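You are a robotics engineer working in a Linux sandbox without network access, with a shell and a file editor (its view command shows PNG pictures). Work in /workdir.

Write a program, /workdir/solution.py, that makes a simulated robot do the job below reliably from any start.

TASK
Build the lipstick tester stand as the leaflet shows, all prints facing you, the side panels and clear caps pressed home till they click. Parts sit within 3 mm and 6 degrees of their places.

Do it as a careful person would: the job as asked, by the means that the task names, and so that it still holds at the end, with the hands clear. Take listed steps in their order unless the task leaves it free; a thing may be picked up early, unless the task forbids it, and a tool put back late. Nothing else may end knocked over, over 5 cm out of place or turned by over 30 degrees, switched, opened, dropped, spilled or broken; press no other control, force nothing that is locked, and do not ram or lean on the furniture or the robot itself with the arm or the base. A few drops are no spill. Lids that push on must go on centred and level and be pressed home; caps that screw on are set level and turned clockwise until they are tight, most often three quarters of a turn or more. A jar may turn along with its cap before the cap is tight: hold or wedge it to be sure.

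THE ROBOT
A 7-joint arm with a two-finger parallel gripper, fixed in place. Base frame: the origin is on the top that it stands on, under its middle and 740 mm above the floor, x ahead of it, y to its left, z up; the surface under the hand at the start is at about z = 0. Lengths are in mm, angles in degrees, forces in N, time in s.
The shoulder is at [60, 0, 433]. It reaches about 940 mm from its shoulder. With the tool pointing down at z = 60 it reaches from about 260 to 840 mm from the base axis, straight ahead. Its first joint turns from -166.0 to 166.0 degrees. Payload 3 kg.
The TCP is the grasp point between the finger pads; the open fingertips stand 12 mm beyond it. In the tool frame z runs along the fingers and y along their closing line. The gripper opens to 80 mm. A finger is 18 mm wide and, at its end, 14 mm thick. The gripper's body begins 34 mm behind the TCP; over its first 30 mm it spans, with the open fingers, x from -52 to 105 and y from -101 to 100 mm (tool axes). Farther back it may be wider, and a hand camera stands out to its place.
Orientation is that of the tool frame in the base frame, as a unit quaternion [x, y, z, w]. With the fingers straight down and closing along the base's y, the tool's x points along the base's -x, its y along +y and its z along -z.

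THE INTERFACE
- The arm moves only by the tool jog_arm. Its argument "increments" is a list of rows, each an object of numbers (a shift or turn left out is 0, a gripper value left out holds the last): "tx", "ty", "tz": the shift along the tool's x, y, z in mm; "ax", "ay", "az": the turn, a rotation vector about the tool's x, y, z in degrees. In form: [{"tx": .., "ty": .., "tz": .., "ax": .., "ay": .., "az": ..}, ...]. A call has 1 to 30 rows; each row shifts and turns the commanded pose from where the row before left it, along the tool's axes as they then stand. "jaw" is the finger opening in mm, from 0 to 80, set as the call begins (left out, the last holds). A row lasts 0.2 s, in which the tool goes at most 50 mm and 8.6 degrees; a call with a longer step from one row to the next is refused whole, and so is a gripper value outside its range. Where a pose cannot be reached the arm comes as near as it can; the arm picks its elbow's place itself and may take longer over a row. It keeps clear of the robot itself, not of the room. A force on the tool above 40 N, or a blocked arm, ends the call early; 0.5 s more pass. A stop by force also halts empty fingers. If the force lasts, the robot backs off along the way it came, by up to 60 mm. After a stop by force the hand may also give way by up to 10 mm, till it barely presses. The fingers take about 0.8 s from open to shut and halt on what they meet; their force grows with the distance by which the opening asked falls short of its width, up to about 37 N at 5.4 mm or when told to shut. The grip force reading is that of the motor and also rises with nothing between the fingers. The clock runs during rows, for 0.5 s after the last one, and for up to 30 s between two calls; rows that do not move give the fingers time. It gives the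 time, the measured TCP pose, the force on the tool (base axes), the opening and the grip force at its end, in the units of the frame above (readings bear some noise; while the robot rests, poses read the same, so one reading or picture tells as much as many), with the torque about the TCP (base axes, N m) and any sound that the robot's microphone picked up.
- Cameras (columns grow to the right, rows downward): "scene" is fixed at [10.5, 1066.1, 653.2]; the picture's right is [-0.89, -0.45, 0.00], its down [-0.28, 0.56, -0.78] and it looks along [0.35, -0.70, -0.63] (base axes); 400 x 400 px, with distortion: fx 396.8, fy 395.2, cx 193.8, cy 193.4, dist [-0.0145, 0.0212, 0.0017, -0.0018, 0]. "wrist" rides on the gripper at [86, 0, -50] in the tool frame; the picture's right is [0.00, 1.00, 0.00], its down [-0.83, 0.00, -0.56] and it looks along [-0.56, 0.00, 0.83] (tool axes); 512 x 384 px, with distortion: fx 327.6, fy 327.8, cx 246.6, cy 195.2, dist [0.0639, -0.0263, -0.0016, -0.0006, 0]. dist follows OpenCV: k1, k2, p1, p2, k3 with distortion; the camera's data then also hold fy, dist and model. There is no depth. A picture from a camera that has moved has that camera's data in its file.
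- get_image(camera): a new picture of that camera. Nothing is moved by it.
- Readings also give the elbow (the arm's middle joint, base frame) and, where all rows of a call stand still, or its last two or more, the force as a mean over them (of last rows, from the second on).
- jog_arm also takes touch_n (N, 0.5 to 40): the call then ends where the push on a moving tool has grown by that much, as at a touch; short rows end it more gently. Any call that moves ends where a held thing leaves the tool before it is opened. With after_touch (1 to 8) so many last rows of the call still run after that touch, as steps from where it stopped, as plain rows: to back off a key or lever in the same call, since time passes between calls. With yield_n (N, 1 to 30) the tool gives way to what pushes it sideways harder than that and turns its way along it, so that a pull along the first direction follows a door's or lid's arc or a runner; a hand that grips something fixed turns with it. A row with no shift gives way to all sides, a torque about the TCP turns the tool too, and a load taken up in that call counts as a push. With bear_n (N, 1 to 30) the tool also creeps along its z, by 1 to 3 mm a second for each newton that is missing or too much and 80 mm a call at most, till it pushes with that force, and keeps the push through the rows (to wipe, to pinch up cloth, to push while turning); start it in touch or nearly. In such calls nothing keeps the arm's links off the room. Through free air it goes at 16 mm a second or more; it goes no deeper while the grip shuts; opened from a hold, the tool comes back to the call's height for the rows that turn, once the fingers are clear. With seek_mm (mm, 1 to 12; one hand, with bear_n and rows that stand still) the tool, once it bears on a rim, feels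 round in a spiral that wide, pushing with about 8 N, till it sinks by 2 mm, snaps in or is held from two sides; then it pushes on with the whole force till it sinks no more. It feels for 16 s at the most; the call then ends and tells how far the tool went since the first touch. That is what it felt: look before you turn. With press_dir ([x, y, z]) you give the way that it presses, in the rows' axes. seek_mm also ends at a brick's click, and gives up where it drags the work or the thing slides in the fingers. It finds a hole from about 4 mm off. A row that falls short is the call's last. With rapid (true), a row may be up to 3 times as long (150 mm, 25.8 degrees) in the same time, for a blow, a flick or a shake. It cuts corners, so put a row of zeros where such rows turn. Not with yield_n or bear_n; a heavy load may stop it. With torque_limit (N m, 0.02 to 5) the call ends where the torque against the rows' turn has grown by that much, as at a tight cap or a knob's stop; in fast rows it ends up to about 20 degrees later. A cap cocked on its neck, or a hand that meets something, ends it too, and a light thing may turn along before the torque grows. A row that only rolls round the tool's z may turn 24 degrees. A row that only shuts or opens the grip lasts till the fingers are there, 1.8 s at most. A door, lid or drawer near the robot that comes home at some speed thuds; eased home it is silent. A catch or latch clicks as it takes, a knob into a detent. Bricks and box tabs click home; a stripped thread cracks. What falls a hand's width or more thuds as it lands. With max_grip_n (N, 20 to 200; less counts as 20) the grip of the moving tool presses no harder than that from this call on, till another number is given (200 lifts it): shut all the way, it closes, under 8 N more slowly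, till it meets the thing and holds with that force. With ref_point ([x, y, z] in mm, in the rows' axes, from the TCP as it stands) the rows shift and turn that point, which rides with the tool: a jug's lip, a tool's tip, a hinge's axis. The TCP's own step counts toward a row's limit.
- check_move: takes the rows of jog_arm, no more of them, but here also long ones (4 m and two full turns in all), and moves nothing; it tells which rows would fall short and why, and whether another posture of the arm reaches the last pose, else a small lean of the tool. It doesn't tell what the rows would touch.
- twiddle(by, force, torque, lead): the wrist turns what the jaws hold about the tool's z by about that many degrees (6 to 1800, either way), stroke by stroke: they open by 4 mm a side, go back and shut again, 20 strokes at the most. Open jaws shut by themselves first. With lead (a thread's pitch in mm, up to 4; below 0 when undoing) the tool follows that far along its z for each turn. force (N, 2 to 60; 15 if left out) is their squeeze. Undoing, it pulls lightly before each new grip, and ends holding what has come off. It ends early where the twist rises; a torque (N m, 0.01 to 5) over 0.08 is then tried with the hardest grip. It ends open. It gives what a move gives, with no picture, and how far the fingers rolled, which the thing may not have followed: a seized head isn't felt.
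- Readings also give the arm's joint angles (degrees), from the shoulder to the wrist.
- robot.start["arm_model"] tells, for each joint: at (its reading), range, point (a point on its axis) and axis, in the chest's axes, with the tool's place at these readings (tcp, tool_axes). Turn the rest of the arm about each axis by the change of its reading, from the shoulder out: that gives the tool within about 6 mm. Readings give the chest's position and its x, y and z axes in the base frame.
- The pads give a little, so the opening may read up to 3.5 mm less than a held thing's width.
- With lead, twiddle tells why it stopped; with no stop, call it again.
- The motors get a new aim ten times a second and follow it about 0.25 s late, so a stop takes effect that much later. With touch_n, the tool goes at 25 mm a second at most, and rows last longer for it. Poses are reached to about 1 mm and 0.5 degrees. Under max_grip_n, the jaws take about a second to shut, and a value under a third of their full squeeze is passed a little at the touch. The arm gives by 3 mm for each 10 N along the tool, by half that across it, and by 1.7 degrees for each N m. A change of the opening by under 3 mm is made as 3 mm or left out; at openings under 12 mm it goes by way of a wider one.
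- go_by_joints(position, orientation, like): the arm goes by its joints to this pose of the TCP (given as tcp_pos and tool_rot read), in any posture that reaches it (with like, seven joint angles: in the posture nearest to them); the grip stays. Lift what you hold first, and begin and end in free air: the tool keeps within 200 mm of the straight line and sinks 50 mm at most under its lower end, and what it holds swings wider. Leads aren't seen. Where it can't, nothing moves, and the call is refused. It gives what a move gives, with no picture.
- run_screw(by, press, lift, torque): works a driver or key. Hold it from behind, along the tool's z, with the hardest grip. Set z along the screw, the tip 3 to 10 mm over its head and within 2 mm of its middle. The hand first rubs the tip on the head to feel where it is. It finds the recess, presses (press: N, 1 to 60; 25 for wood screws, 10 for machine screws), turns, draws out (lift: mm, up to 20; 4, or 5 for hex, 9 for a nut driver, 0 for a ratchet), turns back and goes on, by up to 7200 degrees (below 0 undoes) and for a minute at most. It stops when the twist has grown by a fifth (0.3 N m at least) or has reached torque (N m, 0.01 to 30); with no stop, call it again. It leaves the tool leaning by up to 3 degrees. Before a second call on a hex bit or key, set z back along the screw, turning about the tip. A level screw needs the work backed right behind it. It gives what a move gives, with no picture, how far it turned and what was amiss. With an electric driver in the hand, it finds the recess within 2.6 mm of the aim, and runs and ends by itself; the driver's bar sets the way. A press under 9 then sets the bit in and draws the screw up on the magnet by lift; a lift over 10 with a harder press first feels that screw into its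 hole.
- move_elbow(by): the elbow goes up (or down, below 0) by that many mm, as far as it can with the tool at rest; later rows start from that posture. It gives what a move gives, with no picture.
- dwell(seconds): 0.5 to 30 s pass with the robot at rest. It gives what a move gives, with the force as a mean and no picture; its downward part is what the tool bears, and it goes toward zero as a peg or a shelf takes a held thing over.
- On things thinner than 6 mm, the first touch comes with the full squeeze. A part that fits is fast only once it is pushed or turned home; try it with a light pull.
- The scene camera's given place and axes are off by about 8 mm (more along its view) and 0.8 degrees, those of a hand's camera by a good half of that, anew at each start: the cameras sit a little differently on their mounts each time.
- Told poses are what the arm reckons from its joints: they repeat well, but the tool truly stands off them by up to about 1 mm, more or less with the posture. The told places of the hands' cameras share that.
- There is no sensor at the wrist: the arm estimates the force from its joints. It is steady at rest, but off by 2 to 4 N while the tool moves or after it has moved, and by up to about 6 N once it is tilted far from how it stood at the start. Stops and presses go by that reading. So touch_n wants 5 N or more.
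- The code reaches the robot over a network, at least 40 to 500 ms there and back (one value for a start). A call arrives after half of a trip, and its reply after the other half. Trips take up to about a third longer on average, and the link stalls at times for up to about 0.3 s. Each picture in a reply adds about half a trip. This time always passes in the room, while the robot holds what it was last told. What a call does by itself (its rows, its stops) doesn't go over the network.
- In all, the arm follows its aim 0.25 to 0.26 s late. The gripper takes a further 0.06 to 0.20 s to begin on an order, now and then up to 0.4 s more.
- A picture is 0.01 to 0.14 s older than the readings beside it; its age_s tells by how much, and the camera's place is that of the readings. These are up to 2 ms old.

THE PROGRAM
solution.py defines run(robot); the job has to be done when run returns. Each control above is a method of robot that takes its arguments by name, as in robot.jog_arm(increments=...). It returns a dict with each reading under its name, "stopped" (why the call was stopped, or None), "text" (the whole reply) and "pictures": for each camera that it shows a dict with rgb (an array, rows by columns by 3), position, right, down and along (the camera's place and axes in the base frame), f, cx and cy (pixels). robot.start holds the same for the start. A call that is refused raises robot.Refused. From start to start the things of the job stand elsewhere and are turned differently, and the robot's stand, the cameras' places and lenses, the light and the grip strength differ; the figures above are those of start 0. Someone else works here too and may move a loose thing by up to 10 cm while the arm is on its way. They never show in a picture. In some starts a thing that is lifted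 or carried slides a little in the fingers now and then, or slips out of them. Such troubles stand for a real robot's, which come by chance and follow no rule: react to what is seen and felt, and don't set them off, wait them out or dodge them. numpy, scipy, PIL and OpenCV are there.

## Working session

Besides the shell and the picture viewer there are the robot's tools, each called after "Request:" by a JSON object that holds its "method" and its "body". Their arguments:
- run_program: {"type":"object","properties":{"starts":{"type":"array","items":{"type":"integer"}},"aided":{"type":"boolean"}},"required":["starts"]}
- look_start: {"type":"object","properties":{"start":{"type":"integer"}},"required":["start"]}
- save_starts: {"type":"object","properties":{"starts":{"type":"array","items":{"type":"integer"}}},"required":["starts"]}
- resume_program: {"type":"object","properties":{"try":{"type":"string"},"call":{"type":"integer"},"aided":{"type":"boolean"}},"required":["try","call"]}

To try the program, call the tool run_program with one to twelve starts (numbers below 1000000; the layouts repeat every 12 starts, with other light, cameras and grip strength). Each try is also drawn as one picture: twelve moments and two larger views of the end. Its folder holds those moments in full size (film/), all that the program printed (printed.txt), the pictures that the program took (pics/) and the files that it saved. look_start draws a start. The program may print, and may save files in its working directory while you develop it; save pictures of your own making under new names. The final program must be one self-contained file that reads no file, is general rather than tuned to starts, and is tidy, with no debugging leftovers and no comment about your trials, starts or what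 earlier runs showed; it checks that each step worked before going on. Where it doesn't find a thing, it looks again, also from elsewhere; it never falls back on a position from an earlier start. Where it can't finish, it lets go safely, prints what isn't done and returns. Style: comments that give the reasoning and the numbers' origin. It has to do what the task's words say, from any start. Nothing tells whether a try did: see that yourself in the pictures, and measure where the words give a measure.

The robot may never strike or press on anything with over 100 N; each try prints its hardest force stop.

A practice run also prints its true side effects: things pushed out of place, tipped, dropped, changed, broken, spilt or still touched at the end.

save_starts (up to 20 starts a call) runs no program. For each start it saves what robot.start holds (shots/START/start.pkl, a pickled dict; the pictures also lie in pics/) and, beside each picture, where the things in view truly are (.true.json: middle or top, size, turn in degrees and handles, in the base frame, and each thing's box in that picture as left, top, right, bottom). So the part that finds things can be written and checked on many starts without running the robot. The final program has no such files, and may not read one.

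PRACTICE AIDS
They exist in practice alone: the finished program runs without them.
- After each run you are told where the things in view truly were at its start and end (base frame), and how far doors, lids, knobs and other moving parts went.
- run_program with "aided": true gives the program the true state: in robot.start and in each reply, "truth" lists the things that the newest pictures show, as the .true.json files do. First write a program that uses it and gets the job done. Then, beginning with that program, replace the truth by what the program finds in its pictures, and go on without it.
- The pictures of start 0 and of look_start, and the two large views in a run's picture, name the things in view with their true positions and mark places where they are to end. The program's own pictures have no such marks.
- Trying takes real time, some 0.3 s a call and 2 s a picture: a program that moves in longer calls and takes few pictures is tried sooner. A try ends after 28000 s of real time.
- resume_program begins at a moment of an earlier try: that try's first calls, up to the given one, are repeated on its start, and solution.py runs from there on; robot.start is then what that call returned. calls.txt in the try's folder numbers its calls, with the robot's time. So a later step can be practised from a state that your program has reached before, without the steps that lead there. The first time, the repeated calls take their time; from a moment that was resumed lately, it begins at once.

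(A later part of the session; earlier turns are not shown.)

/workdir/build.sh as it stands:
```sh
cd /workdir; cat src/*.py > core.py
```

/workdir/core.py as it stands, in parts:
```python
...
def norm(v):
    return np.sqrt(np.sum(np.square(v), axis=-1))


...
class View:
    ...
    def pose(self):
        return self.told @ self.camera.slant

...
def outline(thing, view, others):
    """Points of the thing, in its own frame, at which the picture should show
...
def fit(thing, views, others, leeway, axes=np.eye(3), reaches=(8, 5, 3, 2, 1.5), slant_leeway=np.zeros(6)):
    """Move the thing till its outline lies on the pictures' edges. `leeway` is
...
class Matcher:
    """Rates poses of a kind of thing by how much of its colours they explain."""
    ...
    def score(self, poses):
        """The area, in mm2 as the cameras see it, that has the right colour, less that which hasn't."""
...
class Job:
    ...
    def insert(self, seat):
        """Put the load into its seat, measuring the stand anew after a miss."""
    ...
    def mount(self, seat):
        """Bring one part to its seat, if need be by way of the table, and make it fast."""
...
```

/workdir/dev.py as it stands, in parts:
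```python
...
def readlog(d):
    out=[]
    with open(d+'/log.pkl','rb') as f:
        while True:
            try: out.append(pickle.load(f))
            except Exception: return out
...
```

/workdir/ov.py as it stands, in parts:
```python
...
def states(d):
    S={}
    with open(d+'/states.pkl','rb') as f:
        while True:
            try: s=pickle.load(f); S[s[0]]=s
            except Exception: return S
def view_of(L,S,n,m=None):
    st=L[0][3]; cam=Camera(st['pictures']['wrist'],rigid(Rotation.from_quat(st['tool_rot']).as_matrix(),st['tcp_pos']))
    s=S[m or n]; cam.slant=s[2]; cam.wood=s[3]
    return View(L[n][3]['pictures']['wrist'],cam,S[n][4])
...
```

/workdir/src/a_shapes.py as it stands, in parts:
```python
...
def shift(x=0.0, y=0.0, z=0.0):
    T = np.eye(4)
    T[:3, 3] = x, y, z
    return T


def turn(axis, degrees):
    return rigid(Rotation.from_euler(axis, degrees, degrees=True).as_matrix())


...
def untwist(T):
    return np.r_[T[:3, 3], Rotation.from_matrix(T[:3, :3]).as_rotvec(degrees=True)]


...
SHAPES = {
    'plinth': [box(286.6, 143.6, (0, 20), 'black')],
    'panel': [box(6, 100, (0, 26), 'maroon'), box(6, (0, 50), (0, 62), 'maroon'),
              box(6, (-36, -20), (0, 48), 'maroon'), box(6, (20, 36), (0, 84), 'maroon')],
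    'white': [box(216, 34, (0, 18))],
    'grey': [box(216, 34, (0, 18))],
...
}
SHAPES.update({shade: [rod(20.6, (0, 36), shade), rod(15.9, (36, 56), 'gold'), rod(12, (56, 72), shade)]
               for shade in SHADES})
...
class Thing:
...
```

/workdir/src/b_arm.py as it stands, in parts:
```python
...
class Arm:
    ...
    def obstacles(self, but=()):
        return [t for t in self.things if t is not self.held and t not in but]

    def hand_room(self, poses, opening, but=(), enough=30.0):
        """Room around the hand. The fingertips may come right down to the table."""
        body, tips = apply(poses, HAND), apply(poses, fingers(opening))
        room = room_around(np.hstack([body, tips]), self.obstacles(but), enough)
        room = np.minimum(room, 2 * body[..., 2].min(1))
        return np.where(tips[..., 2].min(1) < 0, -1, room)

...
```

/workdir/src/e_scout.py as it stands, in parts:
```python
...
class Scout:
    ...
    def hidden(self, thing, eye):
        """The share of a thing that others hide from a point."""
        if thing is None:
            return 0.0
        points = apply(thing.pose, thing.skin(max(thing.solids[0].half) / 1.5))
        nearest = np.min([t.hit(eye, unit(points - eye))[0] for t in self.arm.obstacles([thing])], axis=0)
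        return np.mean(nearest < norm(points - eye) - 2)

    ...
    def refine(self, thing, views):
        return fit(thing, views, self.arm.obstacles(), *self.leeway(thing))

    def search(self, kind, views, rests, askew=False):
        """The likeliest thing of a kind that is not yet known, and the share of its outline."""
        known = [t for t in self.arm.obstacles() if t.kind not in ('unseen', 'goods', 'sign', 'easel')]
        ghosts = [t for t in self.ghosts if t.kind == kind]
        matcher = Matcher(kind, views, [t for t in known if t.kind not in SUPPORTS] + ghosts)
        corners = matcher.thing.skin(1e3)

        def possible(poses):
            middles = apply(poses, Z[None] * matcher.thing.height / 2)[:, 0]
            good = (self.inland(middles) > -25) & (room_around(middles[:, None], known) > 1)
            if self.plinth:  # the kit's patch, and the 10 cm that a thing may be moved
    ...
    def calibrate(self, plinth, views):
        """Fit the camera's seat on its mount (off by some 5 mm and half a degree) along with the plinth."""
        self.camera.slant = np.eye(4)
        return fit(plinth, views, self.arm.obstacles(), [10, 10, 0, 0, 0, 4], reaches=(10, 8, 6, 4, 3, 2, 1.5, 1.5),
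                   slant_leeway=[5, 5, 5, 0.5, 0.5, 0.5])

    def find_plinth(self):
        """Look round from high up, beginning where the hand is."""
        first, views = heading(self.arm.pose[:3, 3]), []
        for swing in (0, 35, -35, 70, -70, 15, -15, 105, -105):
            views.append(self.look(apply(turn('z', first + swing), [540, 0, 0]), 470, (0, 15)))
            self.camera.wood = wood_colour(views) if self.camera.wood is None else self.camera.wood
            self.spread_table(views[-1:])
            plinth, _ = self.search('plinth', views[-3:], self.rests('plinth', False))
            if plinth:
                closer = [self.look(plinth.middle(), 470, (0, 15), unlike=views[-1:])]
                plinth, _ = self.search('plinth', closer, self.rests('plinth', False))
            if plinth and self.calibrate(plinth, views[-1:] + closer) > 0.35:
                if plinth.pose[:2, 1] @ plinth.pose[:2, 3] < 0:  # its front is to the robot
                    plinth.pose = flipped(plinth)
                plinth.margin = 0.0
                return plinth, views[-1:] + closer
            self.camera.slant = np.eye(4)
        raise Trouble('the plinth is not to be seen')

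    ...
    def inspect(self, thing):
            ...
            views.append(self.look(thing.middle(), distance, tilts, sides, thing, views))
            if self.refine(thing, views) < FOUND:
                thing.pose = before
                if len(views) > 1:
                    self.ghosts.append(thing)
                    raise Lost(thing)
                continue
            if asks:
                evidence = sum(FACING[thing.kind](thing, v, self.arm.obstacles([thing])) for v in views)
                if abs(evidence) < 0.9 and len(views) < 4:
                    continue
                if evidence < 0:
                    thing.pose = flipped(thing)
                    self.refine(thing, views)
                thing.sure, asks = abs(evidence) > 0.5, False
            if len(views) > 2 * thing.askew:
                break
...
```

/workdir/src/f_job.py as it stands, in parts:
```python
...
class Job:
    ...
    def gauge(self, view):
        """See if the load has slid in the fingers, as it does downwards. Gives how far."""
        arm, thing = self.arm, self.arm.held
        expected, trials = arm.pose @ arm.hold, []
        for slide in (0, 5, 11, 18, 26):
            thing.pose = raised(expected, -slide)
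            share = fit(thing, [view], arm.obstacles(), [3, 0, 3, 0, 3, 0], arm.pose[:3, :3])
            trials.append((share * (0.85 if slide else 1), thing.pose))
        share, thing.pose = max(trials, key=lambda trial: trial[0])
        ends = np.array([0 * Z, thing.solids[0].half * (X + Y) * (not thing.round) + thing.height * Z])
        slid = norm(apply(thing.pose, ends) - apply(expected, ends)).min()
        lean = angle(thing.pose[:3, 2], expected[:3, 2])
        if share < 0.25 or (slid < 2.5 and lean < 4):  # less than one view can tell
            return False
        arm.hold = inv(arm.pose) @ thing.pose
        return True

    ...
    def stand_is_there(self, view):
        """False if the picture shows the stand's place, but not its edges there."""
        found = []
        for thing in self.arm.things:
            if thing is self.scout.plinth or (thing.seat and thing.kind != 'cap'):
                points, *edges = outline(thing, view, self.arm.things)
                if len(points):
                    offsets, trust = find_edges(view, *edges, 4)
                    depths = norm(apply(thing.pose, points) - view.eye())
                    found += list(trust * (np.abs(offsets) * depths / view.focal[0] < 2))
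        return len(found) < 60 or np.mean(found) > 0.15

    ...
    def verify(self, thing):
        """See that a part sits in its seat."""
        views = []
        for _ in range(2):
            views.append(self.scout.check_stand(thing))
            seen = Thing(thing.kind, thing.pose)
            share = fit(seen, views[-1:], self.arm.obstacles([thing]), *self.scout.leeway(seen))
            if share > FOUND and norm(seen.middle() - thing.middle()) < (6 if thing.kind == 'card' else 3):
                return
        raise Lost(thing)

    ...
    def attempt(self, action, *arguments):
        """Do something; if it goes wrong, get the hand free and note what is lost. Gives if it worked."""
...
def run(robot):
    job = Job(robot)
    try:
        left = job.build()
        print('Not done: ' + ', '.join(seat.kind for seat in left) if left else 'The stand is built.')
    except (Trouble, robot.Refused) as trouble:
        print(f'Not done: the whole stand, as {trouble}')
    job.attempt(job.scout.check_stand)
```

View /workdir/v/ov.png

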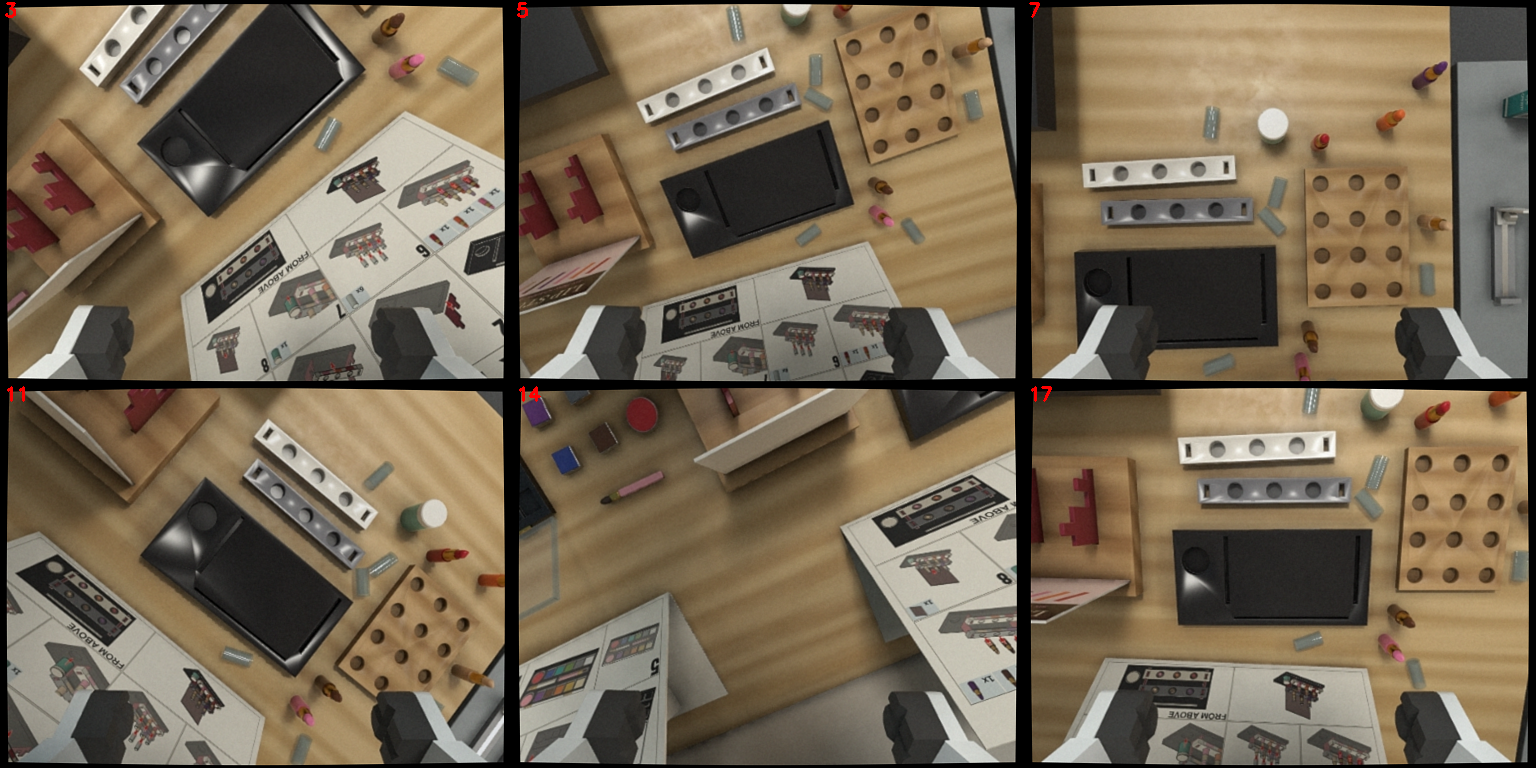

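```bash
cd /workdir && python - <<'E'
p='src/b_arm.py'; s=open(p).read()
s=s.replace("""    def hand_room(self""","""    def bodies(self, but=()):
        \"\"\"The obstacles that are really there, and so can hide something.\"\"\"
        return [t for t in self.obstacles(but) if t.kind not in KEEP_OUTS]

    def hand_room(self""",1)
open(p,'w').write(s)
p='src/a_shapes.py'; s=open(p).read()
s=s.replace("""SHAPES.update({shade""","""KEEP_OUTS = ('easel', 'goods', 'sign', 'unseen')
SHAPES.update({shade""",1)
open(p,'w').write(s)
p='src/e_scout.py'; s=open(p).read()
s=s.replace("for t in self.arm.obstacles([thing])], axis=0)","for t in self.arm.bodies([thing])], axis=0)")
s=s.replace("fit(thing, views, self.arm.obstacles(),","fit(thing, views, self.arm.bodies(),")
s=s.replace("known = [t for t in self.arm.obstacles() if t.kind not in ('unseen', 'goods', 'sign', 'easel')]","known = self.arm.bodies()")
s=s.replace("fit(plinth, views, self.arm.obstacles(),","fit(plinth, views, self.arm.bodies(),")
s=s.replace("v, self.arm.obstacles([thing])) for v","v, self.arm.bodies([thing])) for v")
open(p,'w').write(s)
p='src/f_job.py'; s=open(p).read()
s=s.replace("fit(thing, [view], arm.obstacles(),","fit(thing, [view], arm.bodies(),")
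s=s.replace("outline(thing, view, self.arm.things)","outline(thing, view, self.arm.bodies() + [self.arm.held])")
s=s.replace("views[-1:], self.arm.obstacles([thing]),","views[-1:], self.arm.bodies([thing]),")
s=s.replace("""    job.attempt(job.scout.check_stand)
""","""    if job.scout.plinth:
        job.attempt(job.scout.check_stand)
""")
open(p,'w').write(s)
E
sh build.sh; cat > t15.py <<'E'
from ov import *
d='runs/022_start0'; L=dev.readlog(d); S=states(d)
for a,b,p in((3,5,(384,348,90)),(7,11,(384,348,90)),(14,17,(384,348,90)),(21,25,(384,348,90)),(29,32,(256.5,-424,90)),(37,40,(384,348,90)),(43,46,(384,348,90)),(60,62,(256,-421,90))):
    va=view_of(L,S,a); vb=view_of(L,S,b); vb.camera=va.camera
    t=Thing('plinth',shift(*p[:2])@turn('z',p[2]))
    r=fit(t,[va,vb],[],[10, 10, 0, 0, 0, 4], reaches=(10, 8, 6, 4, 3, 2, 1.5, 1.5),slant_leeway=[5, 5, 5, 0.5, 0.5, 0.5])
    print(a,b,round(r,2),t.pose[:2,3].round(1),untwist(va.camera.slant).round(2),Matcher('plinth',[vb],[]).score(t.pose[None]))
E
python t15.py; python ov.py runs/022_start0 32r 62r
```

```text
Traceback (most recent call last):
  File "/workdir/t15.py", line 6, in <module>
    r=fit(t,[va,vb],[],[10, 10, 0, 0, 0, 4], reaches=(10, 8, 6, 4, 3, 2, 1.5, 1.5),slant_leeway=[5, 5, 5, 0.5, 0.5, 0.5])
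  File "/workdir/core.py", line 946, in fit
    offsets, trust = find_edges(view, pixels, normals, colours, reach)
                     ~~~~~~~~~~^^^^^^^^^^^^^^^^^^^^^^^^^^^^^^^^^^^^^^^
  File "/workdir/core.py", line 907, in find_edges
    rgb = sample(view.rgb, spots) / view.camera.wood
          ~~~~~~~~~~~~~~~~~~~~~~~~^~~~~~~~~~~~~~~~~~
TypeError: unsupported operand type(s) for /: 'float' and 'NoneType'
```

View /workdir/v/ov.png

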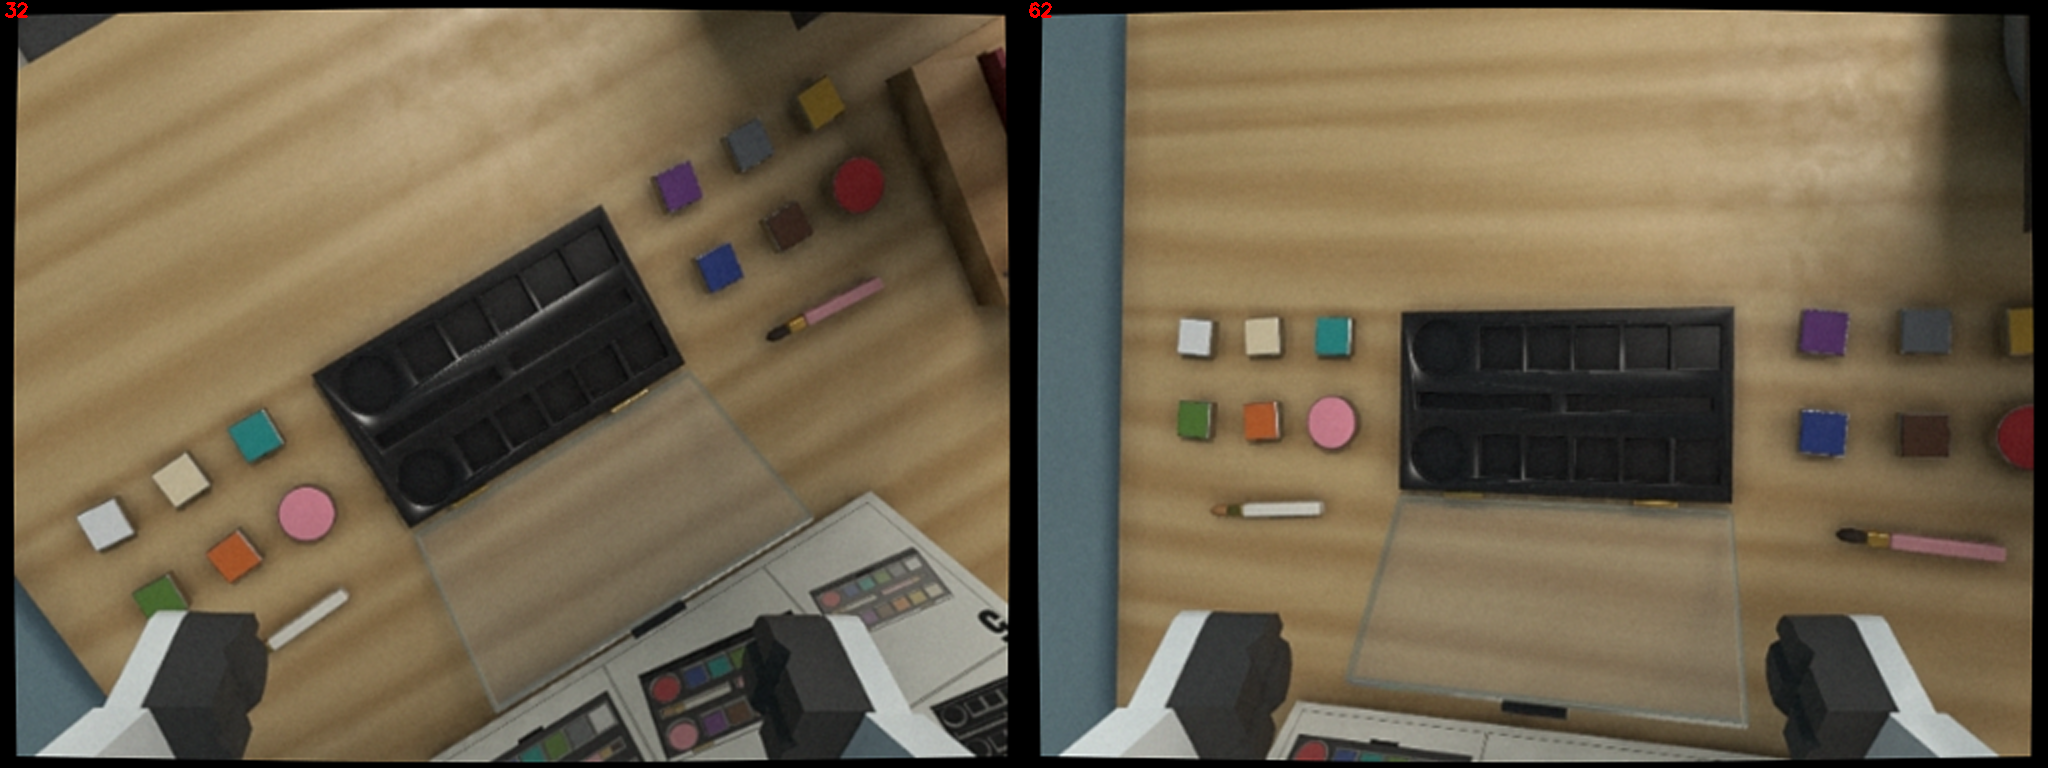

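```bash
cd /workdir && sed -i 's/va=view_of(L,S,a); vb=view_of(L,S,b)/va=view_of(L,S,a,5); vb=view_of(L,S,b,5)/' t15.py && python t15.py
```

```text
3 5 0.62 [382.3 343.9] [-2.82 -1.14 -6.42 -0.05 -0.38  0.06] [25041.42738586]
7 11 0.62 [380.6 346.2] [-1.32 -4.94 -7.56 -0.15 -0.29 -0.09] [22950.75981023]
14 17 0.73 [383.6 347.2] [-2.39  0.28 -6.58  0.1  -0.13 -0.22] [24518.23525213]
21 25 0.47 [380.1 345.3] [-0.47  0.75 -5.06  0.18  0.    0.06] [17419.21864033]
29 32 0.47 [ 250.9 -400.9] [  9.92  -3.46 -37.47   0.25   0.14  -0.57] [21073.09823849]
37 40 0.76 [381.5 346.4] [-2.48 -1.65 -7.12  0.07 -0.19 -0.04] [24284.70159184]
43 46 0.62 [382.5 345.5] [-2.47 -2.34 -6.31  0.04 -0.33 -0.05] [25300.23254574]
60 62 0.45 [ 259.9 -432.8] [-13.16   3.09 -34.11  -0.66  -1.16  -0.33] [20987.80286351]
```

```bash
cd /workdir && python - <<'E'
p='src/e_scout.py'; s=open(p).read()
s=s.replace("""            if plinth and self.calibrate(plinth, views[-1:] + closer) > 0.35:
""","""            # A black thing of another size fits only with the camera far off its mount.
            if plinth and self.calibrate(plinth, views[-1:] + closer) > 0.35 and norm(self.camera.slant[:3, 3]) < 20:
""")
open(p,'w').write(s)
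E
sh build.sh
```

```text
(no output)
```

Request:
{"method": "run_program", "body": {"starts": [0]}}

```text
start 0: the program ran to its end; ended at 292 s after 178 calls; force stops 5, the hardest at 57 N; side effects: none; picture: runs/023_start0/film.png
truly, at the start (base frame, mm): lipstick stand plinth middle [381.0, 347.0, 10.0], turned -90.0 degrees; white tier bar middle [198.0, 327.0, 9.0], turned -88.0 degrees; ruby tester lipstick middle [164.0, 555.0, 38.0], turned 131.0 degrees; coral tester lipstick middle [135.0, 652.0, 38.0], turned 151.0 degrees; peony tester lipstick middle [482.0, 523.0, 38.0], turned -24.0 degrees; grey tier bar middle [255.0, 350.0, 9.0], turned -90.0 degrees; violet tester lipstick middle [76.0, 707.0, 38.0], turned 88.0 degrees; cocoa tester lipstick middle [434.0, 535.0, 38.0], turned 35.0 degrees; sand tester lipstick middle [280.0, 711.0, 38.0], turned -133.0 degrees; header card middle [383.0, 53.0, 104.0], turned -91.0 degrees; applicator pot middle [141.0, 489.0, 27.0], turned 25.0 degrees; stepped side panel middle [277.0, 96.0, 58.0], turned -91.0 degrees; stepped side panel middle [275.0, 16.0, 58.0], turned -91.0 degrees; clear lipstick cap middle [130.0, 401.0, 11.0], turned 172.0 degrees; clear lipstick cap middle [482.0, 402.0, 11.0], turned -71.0 degrees; clear lipstick cap middle [534.0, 572.0, 11.0], turned -161.0 degrees
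truly, at the end (base frame, mm): lipstick stand plinth middle [381.0, 349.0, 10.0], turned -90.0 degrees; white tier bar middle [198.0, 327.0, 9.0], turned -88.0 degrees; ruby tester lipstick middle [164.0, 555.0, 38.0], turned 131.0 degrees; coral tester lipstick middle [135.0, 652.0, 38.0], turned 151.0 degrees; peony tester lipstick middle [482.0, 523.0, 38.0], turned -24.0 degrees; grey tier bar middle [255.0, 350.0, 9.0], turned -90.0 degrees; violet tester lipstick middle [76.0, 707.0, 38.0], turned 88.0 degrees; cocoa tester lipstick middle [434.0, 535.0, 38.0], turned 35.0 degrees; sand tester lipstick middle [280.0, 711.0, 38.0], turned -133.0 degrees; header card middle [406.0, -64.0, 104.0], turned -115.0 degrees; applicator pot middle [141.0, 489.0, 27.0], turned 25.0 degrees; stepped side panel middle [324.0, 13.0, 58.0], turned -115.0 degrees; stepped side panel middle [290.0, -60.0, 58.0], turned -115.0 degrees; clear lipstick cap middle [130.0, 401.0, 11.0], turned 172.0 degrees; clear lipstick cap middle [482.0, 402.0, 11.0], turned -71.0 degrees; clear lipstick cap middle [534.0, 572.0, 11.0], turned -161.0 degrees
move_aside: no grasp of the cap has room
panel: not where it should be
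mount: a move fell short (None)
mount: a move fell short (the force on the tool passed its limit at 40 N (the readings are from after the stop); the commanded pose is now the measured one)
panel: not where it should be
mount: a move fell short (the force on the tool passed its limit at 50 N (the readings are from after the stop); the commanded pose is now the measured one)
panel: not where it should be
mount: a move fell short (None)
mount: a move fell short (stopped in row 2: the force on the tool passed its limit at 52 N (the readings are from after the stop); the commanded pose is now the measured one)
mount: a move fell short (stopped in row 1: the force on the tool passed its limit at 46 N (the readings are from after the stop); the commanded pose is now the measured one)
mount: a move fell short (stopped in row 3: the force on the tool passed its limit at 57 N (the readings are from after the stop); the commanded pose is now the measured one)
panel: not where it should be
mount: no grasp of the panel has room
Not done: panel, panel, white, grey, violet, cocoa, sand, ruby, coral, peony, cap, cap, cap, cap, cap, cap, pot, card
calls 178 time 292.0 cpu 94
plinth (381.3 349.6 0.0 y-89.8)
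```

```bash
cd /workdir && cut -c1-220 runs/023_start0/trace.txt | head -120
```

```text
   0     0    0 > survey 
   0     0    0  > find_plinth 
   3     3    1   search plinth [V3] arr -> [plinth(388.5 329.2 0.0 y90.0) 0.28]
   6     6    1   search plinth [V6] arr -> [plinth(384.9 349.4 0.0 y89.9) 0.55]
   6     6    1   calibrate plinth(384.9 349.4 0.0 y89.9) [V3 V6] -> 0.62 now plinth(386.6 342.9 0.0 y90.0)
   6     6    1  > overview 
  24    29    4  calibrate plinth(386.6 342.9 0.0 y-90.0) [V3 V6 V9 V13 V15 V18] -> 0.51 now plinth(381.5 346.5 0.0 y-90.0)
  24    29    5  search leaflet [V3 V6 V9 V13 V15 V18] arr -> [leaflet(521.5 286.5 6.8 top>-2 t31) 0.75]
  24    29    6  search card [V3 V6 V9 V13 V15 V18] arr -> [card(425.6 765.3 4.0 y179.8) 0.31]
  34    42    8  calibrate plinth(381.5 346.5 0.0 y-90.0) [V3 V6 V9 V13 V15 V18] -> 0.57 now plinth(380.9 346.8 0.0 y-89.9)
  34    42    8  search panel [V3 V6 V9 V13 V15 V18] arr -> [None 0.00]
  34    42    9  search tray [V3 V6 V9 V13 V15 V18] arr -> [tray(298.0 607.4 0.0 y0.1) 0.60]
  34    42   10  search white [V3 V6 V9 V13 V15 V18] arr -> [white(197.6 326.6 0.0 y-88.1) 0.70]
  34    42   12  search grey [V3 V6 V9 V13 V15 V18] arr -> [grey(254.6 350.1 0.0 y-89.9) 0.67]
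  34    42   12  search pot [V3 V6 V9 V13 V15 V18] arr -> [pot(140.2 489.2 -0.0 y90.7) 0.55]
  34    42   13  search violet [V3 V6 V9 V13 V15 V18] arr -> [violet(75.0 707.2 0.0 y108.2) 0.41]
  34    42   14  search cocoa [V3 V6 V9 V13 V15 V18] arr -> [cocoa(433.9 535.2 0.0 y173.4) 0.38]
  34    42   15  search sand [V3 V6 V9 V13 V15 V18] arr -> [sand(248.3 22.6 -0.0 y-92.2) 0.08]
  34    42   15  search ruby [V3 V6 V9 V13 V15 V18] arr -> [ruby(162.7 554.9 0.0 y133.4) 0.30]
  34    42   16  search coral [V3 V6 V9 V13 V15 V18] arr -> [coral(134.7 652.9 0.0 y121.1) 0.33]
  34    42   17  search peony [V3 V6 V9 V13 V15 V18] arr -> [peony(481.9 524.3 -0.0 y-158.3) 0.43]
  34    42   18  search cap [V3 V6 V9 V13 V15 V18] arr -> [cap(474.5 423.3 10.4 top>-71 t90) 0.42]
  34    42   19  search cap [V3 V6 V9 V13 V15 V18] arr -> [cap(289.0 499.8 10.3 top>-137 t90) 0.33]
  34    42   20  search cap [V3 V6 V9 V13 V15 V18] arr -> [cap(210.6 500.0 10.4 top>-17 t90) 0.30]
  34    42   21  search cap [V3 V6 V9 V13 V15 V18] arr -> [cap(107.9 404.5 10.4 top>-8 t90) 0.43]
  34    42   22  search cap [V3 V6 V9 V13 V15 V18] arr -> [cap(554.5 580.2 10.3 top>-162 t90) 0.31]
  34    42   22  search cap [V3 V6 V9 V13 V15 V18] arr -> [cap(339.5 711.4 10.3 top>-1 t90) 0.27]
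  34    42   22  > overview 360 90
  53    86   29  search panel [V37 V41 V43 V46 V50 V53] arr -> [None 0.00]
  53    86   31  search panel [V37 V41 V43 V46 V50 V53] arr -> [panel(252.1 108.2 72.5 top>-20 t115) 0.30]
  53    86   31  search panel [V37 V41 V43 V46 V50 V53] arr -> [None 0.00]
  53    86   33  search panel [V37 V41 V43 V46 V50 V53] arr -> [panel(262.3 37.9 70.1 top>-105 t49) 0.24]
  53    86   33  search sand [V37 V41 V43 V46 V50 V53] arr -> [sand(338.9 134.5 10.3 top>169 t90) 0.09]
  53    86   35  search sand [V37 V41 V43 V46 V50 V53] arr -> [sand(366.3 130.8 57.4 top>173 t84) 0.13]
  53    86   35  > overview 360 90
  71   115   41  search sand [V56 V59 V63 V66 V69 V71] arr -> [sand(290.1 631.5 30.3 top>96 t90) 0.09]
  71   115   43  search sand [V56 V59 V63 V66 V69 V71] arr -> [sand(334.0 631.8 30.3 top>79 t86) 0.10]
  71   115   43 > clear_back 
  71   115   44  > move_aside cap(289.0 499.8 10.3 top>-137 t90)
  71   115   44   > inspect cap(289.0 499.8 10.3 top>-137 t90)
  75   125   46    refine cap(289.0 499.8 10.3 top>-137 t90) [V75] -> 0.35 now cap(290.6 500.4 10.3 top>-137 t90)
  75   125   46    facing cap(290.6 500.4 10.3 top>-137 t90) V75 -0.84
  81   135   48    refine cap(290.6 500.4 10.3 top>-137 t90) [V75 V81] -> 0.31 now cap(288.3 498.5 10.3 top>-137 t90)
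  81   135   48    facing cap(288.3 498.5 10.3 top>-137 t90) V75 -0.41
  81   135   48    facing cap(288.3 498.5 10.3 top>-137 t90) V81 -0.23
  83   137   48    refine cap(288.3 498.5 10.3 top>-137 t90) [V75 V81 V83] -> 0.35 now cap(288.2 498.5 10.3 top>-137 t90)
  83   137   48    facing cap(288.2 498.5 10.3 top>-137 t90) V75 -0.40
  83   137   48    facing cap(288.2 498.5 10.3 top>-137 t90) V81 -0.23
  83   137   48    facing cap(288.2 498.5 10.3 top>-137 t90) V83 -0.07
  88   144   50    refine cap(288.2 498.5 10.3 top>-137 t90) [V75 V81 V83 V88] -> 0.32 now cap(288.3 498.6 10.3 top>-137 t90)
  88   144   50    facing cap(288.3 498.6 10.3 top>-137 t90) V75 -0.41
  88   144   50    facing cap(288.3 498.6 10.3 top>-137 t90) V81 -0.22
  88   144   50    facing cap(288.3 498.6 10.3 top>-137 t90) V83 -0.07
  88   144   50    facing cap(288.3 498.6 10.3 top>-137 t90) V88 -0.57
  88   144   50    refine cap(256.4 468.6 10.3 top>43 t90) [V75 V81 V83 V88] -> 0.32 now cap(256.4 468.6 10.3 top>43 t90)
  88   144   50    refine tray(298.0 607.4 0.0 y0.1) [V75 V81 V83 V88] -> 0.42 now tray(296.4 605.3 0.0 y0.3)
  88   144   51    refine white(197.6 326.6 0.0 y-88.1) [V75 V81 V83 V88] -> 0.55 now white(196.8 327.2 0.0 y-88.7)
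  88   144   51    refine grey(254.6 350.1 0.0 y-89.9) [V75 V81 V83 V88] -> 0.52 now grey(254.4 350.8 0.0 y-90.3)
  88   144   51    refine pot(140.2 489.2 -0.0 y90.7) [V75 V81 V83 V88] -> 0.35 now pot(140.3 489.4 -0.0 y90.7)
  88   144   51    refine ruby(162.7 554.9 0.0 y133.4) [V75 V81 V83 V88] -> 0.35 now ruby(163.4 555.0 0.0 y133.4)
  88   144   51    refine cap(210.6 500.0 10.4 top>-17 t90) [V75 V81 V83 V88] -> 0.30 now cap(209.8 499.3 10.4 top>-15 t90)
  88   144   51   ! plan NoWay no grasp of the cap has room
  88   144   51  ! move_aside NoWay no grasp of the cap has room
  88   144   51 > mount seat:panel(-124,-12)
  88   144   51  > inspect panel(262.3 37.9 70.1 top>-105 t49)
  92   152   53   refine panel(262.3 37.9 70.1 top>-105 t49) [V92] -> 0.18 now panel(265.3 39.3 69.2 top>-107 t52)
  92   152   53   facing panel(265.3 39.3 69.2 top>-107 t52) V92 -0.60
  97   161   55   refine panel(265.3 39.3 69.2 top>-107 t52) [V92 V97] -> 0.13 now panel(268.8 37.9 67.1 top>-117 t50)
  97   161   55  ! inspect Lost the panel is gone
  97   161   55 ! mount Lost the panel is gone
  97   161   55 > mount seat:panel(66,-12)
  97   161   55  > inspect panel(252.1 108.2 72.5 top>-20 t115)
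  98   163   56  ! inspect Trouble a move fell short (None)
  98   163   56 ! mount Trouble a move fell short (None)
  98   163   56 > mount seat:panel(-124,-12)
  98   163   56  > inspect panel(252.1 108.2 72.5 top>-20 t115)
  99   166   57  ! inspect Trouble a move fell short (the force on the tool passed its limit at 40 N (the readings are from after the stop); the commanded pose is now the measured one)
  99   166   57 ! mount Trouble a move fell short (the force on the tool passed its limit at 40 N (the readings are from after the stop); the commanded pose is now the measured one)
  99   166   57 > mount seat:panel(66,-12)
  99   166   57  > inspect panel(252.1 108.2 72.5 top>-20 t115)
 103   172   59   refine panel(252.1 108.2 72.5 top>-20 t115) [V103] -> 0.12 now panel(250.9 104.2 75.2 top>-25 t112)
 108   180   61   refine panel(252.1 108.2 72.5 top>-20 t115) [V103 V108] -> 0.09 now panel(253.1 103.2 78.1 top>-22 t110)
 108   180   61  ! inspect Lost the panel is gone
 108   180   61 ! mount Lost the panel is gone
 108   180   61 > mount seat:panel(-124,-12)
 108   180   61  > find_again panel [[287.7, 95.0, 54.7]]
 120   198   65   search panel [V110 V115 V120] arr -> [None 0.00]
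 120   198   66   search panel [V110 V115 V120] arr -> [panel(320.1 59.7 29.6 y-96.9 t14.2) 0.20]
 120   198   66  > inspect panel(320.1 59.7 29.6 y-96.9 t14.2)
 121   201   66  ! inspect Trouble a move fell short (the force on the tool passed its limit at 50 N (the readings are from after the stop); the commanded pose is now the measured one)
 121   201   66 ! mount Trouble a move fell short (the force on the tool passed its limit at 50 N (the readings are from after the stop); the commanded pose is now the measured one)
 121   201   66 > mount seat:panel(66,-12)
 121   201   66  > inspect panel(320.1 59.7 29.6 y-96.9 t14.2)
 123   203   67   refine panel(320.1 59.7 29.6 y-96.9 t14.2) [V123] -> 0.04 now panel(319.0 59.1 29.2 y-103.2 t14.4)
 128   211   69   refine panel(320.1 59.7 29.6 y-96.9 t14.2) [V123 V128] -> 0.05 now panel(318.5 57.9 29.2 y-100.3 t20.3)
 128   211   69  ! inspect Lost the panel is gone
 128   211   69 ! mount Lost the panel is gone
 128   211   69 > mount seat:panel(-124,-12)
 128   211   69  > find_again panel [[321.1, 70.0, 70.3]]
 137   222   72   search panel [V130 V133 V137] arr -> [panel(293.2 -107.7 3.0 top>120 t90) 0.10]
 137   222   73   search panel [V130 V133 V137] arr -> [panel(290.8 -24.3 27.7 y-127.8 t19.2) 0.26]
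 137   222   73  > inspect panel(290.8 -24.3 27.7 y-127.8 t19.2)
 140   231   75  ! inspect Trouble a move fell short (None)
 140   231   75 ! mount Trouble a move fell short (None)
 140   231   75 > mount seat:panel(66,-12)
 140   231   75  > inspect panel(290.8 -24.3 27.7 y-127.8 t19.2)
 141   232   75  ! inspect Trouble a move fell short (stopped in row 2: the force on the tool passed its limit at 52 N (the readings are from after the stop); the commanded pose is now the measured one)
 141   232   75 ! mount Trouble a move fell short (stopped in row 2: the force on the tool passed its limit at 52 N (the readings are from after the stop); the commanded pose is now the measured one)
 141   232   75 > mount seat:panel(-124,-12)
 141   232   75  > inspect panel(290.8 -24.3 27.7 y-127.8 t19.2)
 143   235   75  ! inspect Trouble a move fell short (stopped in row 1: the force on the tool passed its limit at 46 N (the readings are from after the stop); the commanded pose is now the measured one)
 143   235   75 ! mount Trouble a move fell short (stopped in row 1: the force on the tool passed its limit at 46 N (the readings are from after the stop); the commanded pose is now the measured one)
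 143   235   75 > mount seat:panel(66,-12)
 143   235   75  > inspect panel(290.8 -24.3 27.7 y-127.8 t19.2)
 144   236   76  ! inspect Trouble a move fell short (stopped in row 3: the force on the tool passed its limit at 57 N (the readings are from after the stop); the commanded pose is now the measured one)
 144   236   76 ! mount Trouble a move fell short (stopped in row 3: the force on the tool passed its limit at 57 N (the readings are from after the stop); the commanded pose is now the measured one)
 144   236   76 > mount seat:panel(-124,-12)
 144   236   76  > inspect panel(290.8 -24.3 27.7 y-127.8 t19.2)
 147   238   76   refine panel(290.8 -24.3 27.7 y-127.8 t19.2) [V147] -> 0.05 now panel(292.7 -25.8 26.3 y-129.1 t16.5)
 152   246   78   refine panel(290.8 -24.3 27.7 y-127.8 t19.2) [V147 V152] -> 0.04 now panel(292.1 -25.3 25.5 y-127.6 t17.2)
```

```bash
cd /workdir && python ov.py runs/023_start0 3:75 6:75 9:75 13:75 15:75 18:75 $(python -c "
import pickle,sys
sys.path.insert(0,'.')
from ov import *
print(*['%d:75'%n for n in sorted(states('runs/023_start0'))[6:12]])")
```

```text
(no output)
```

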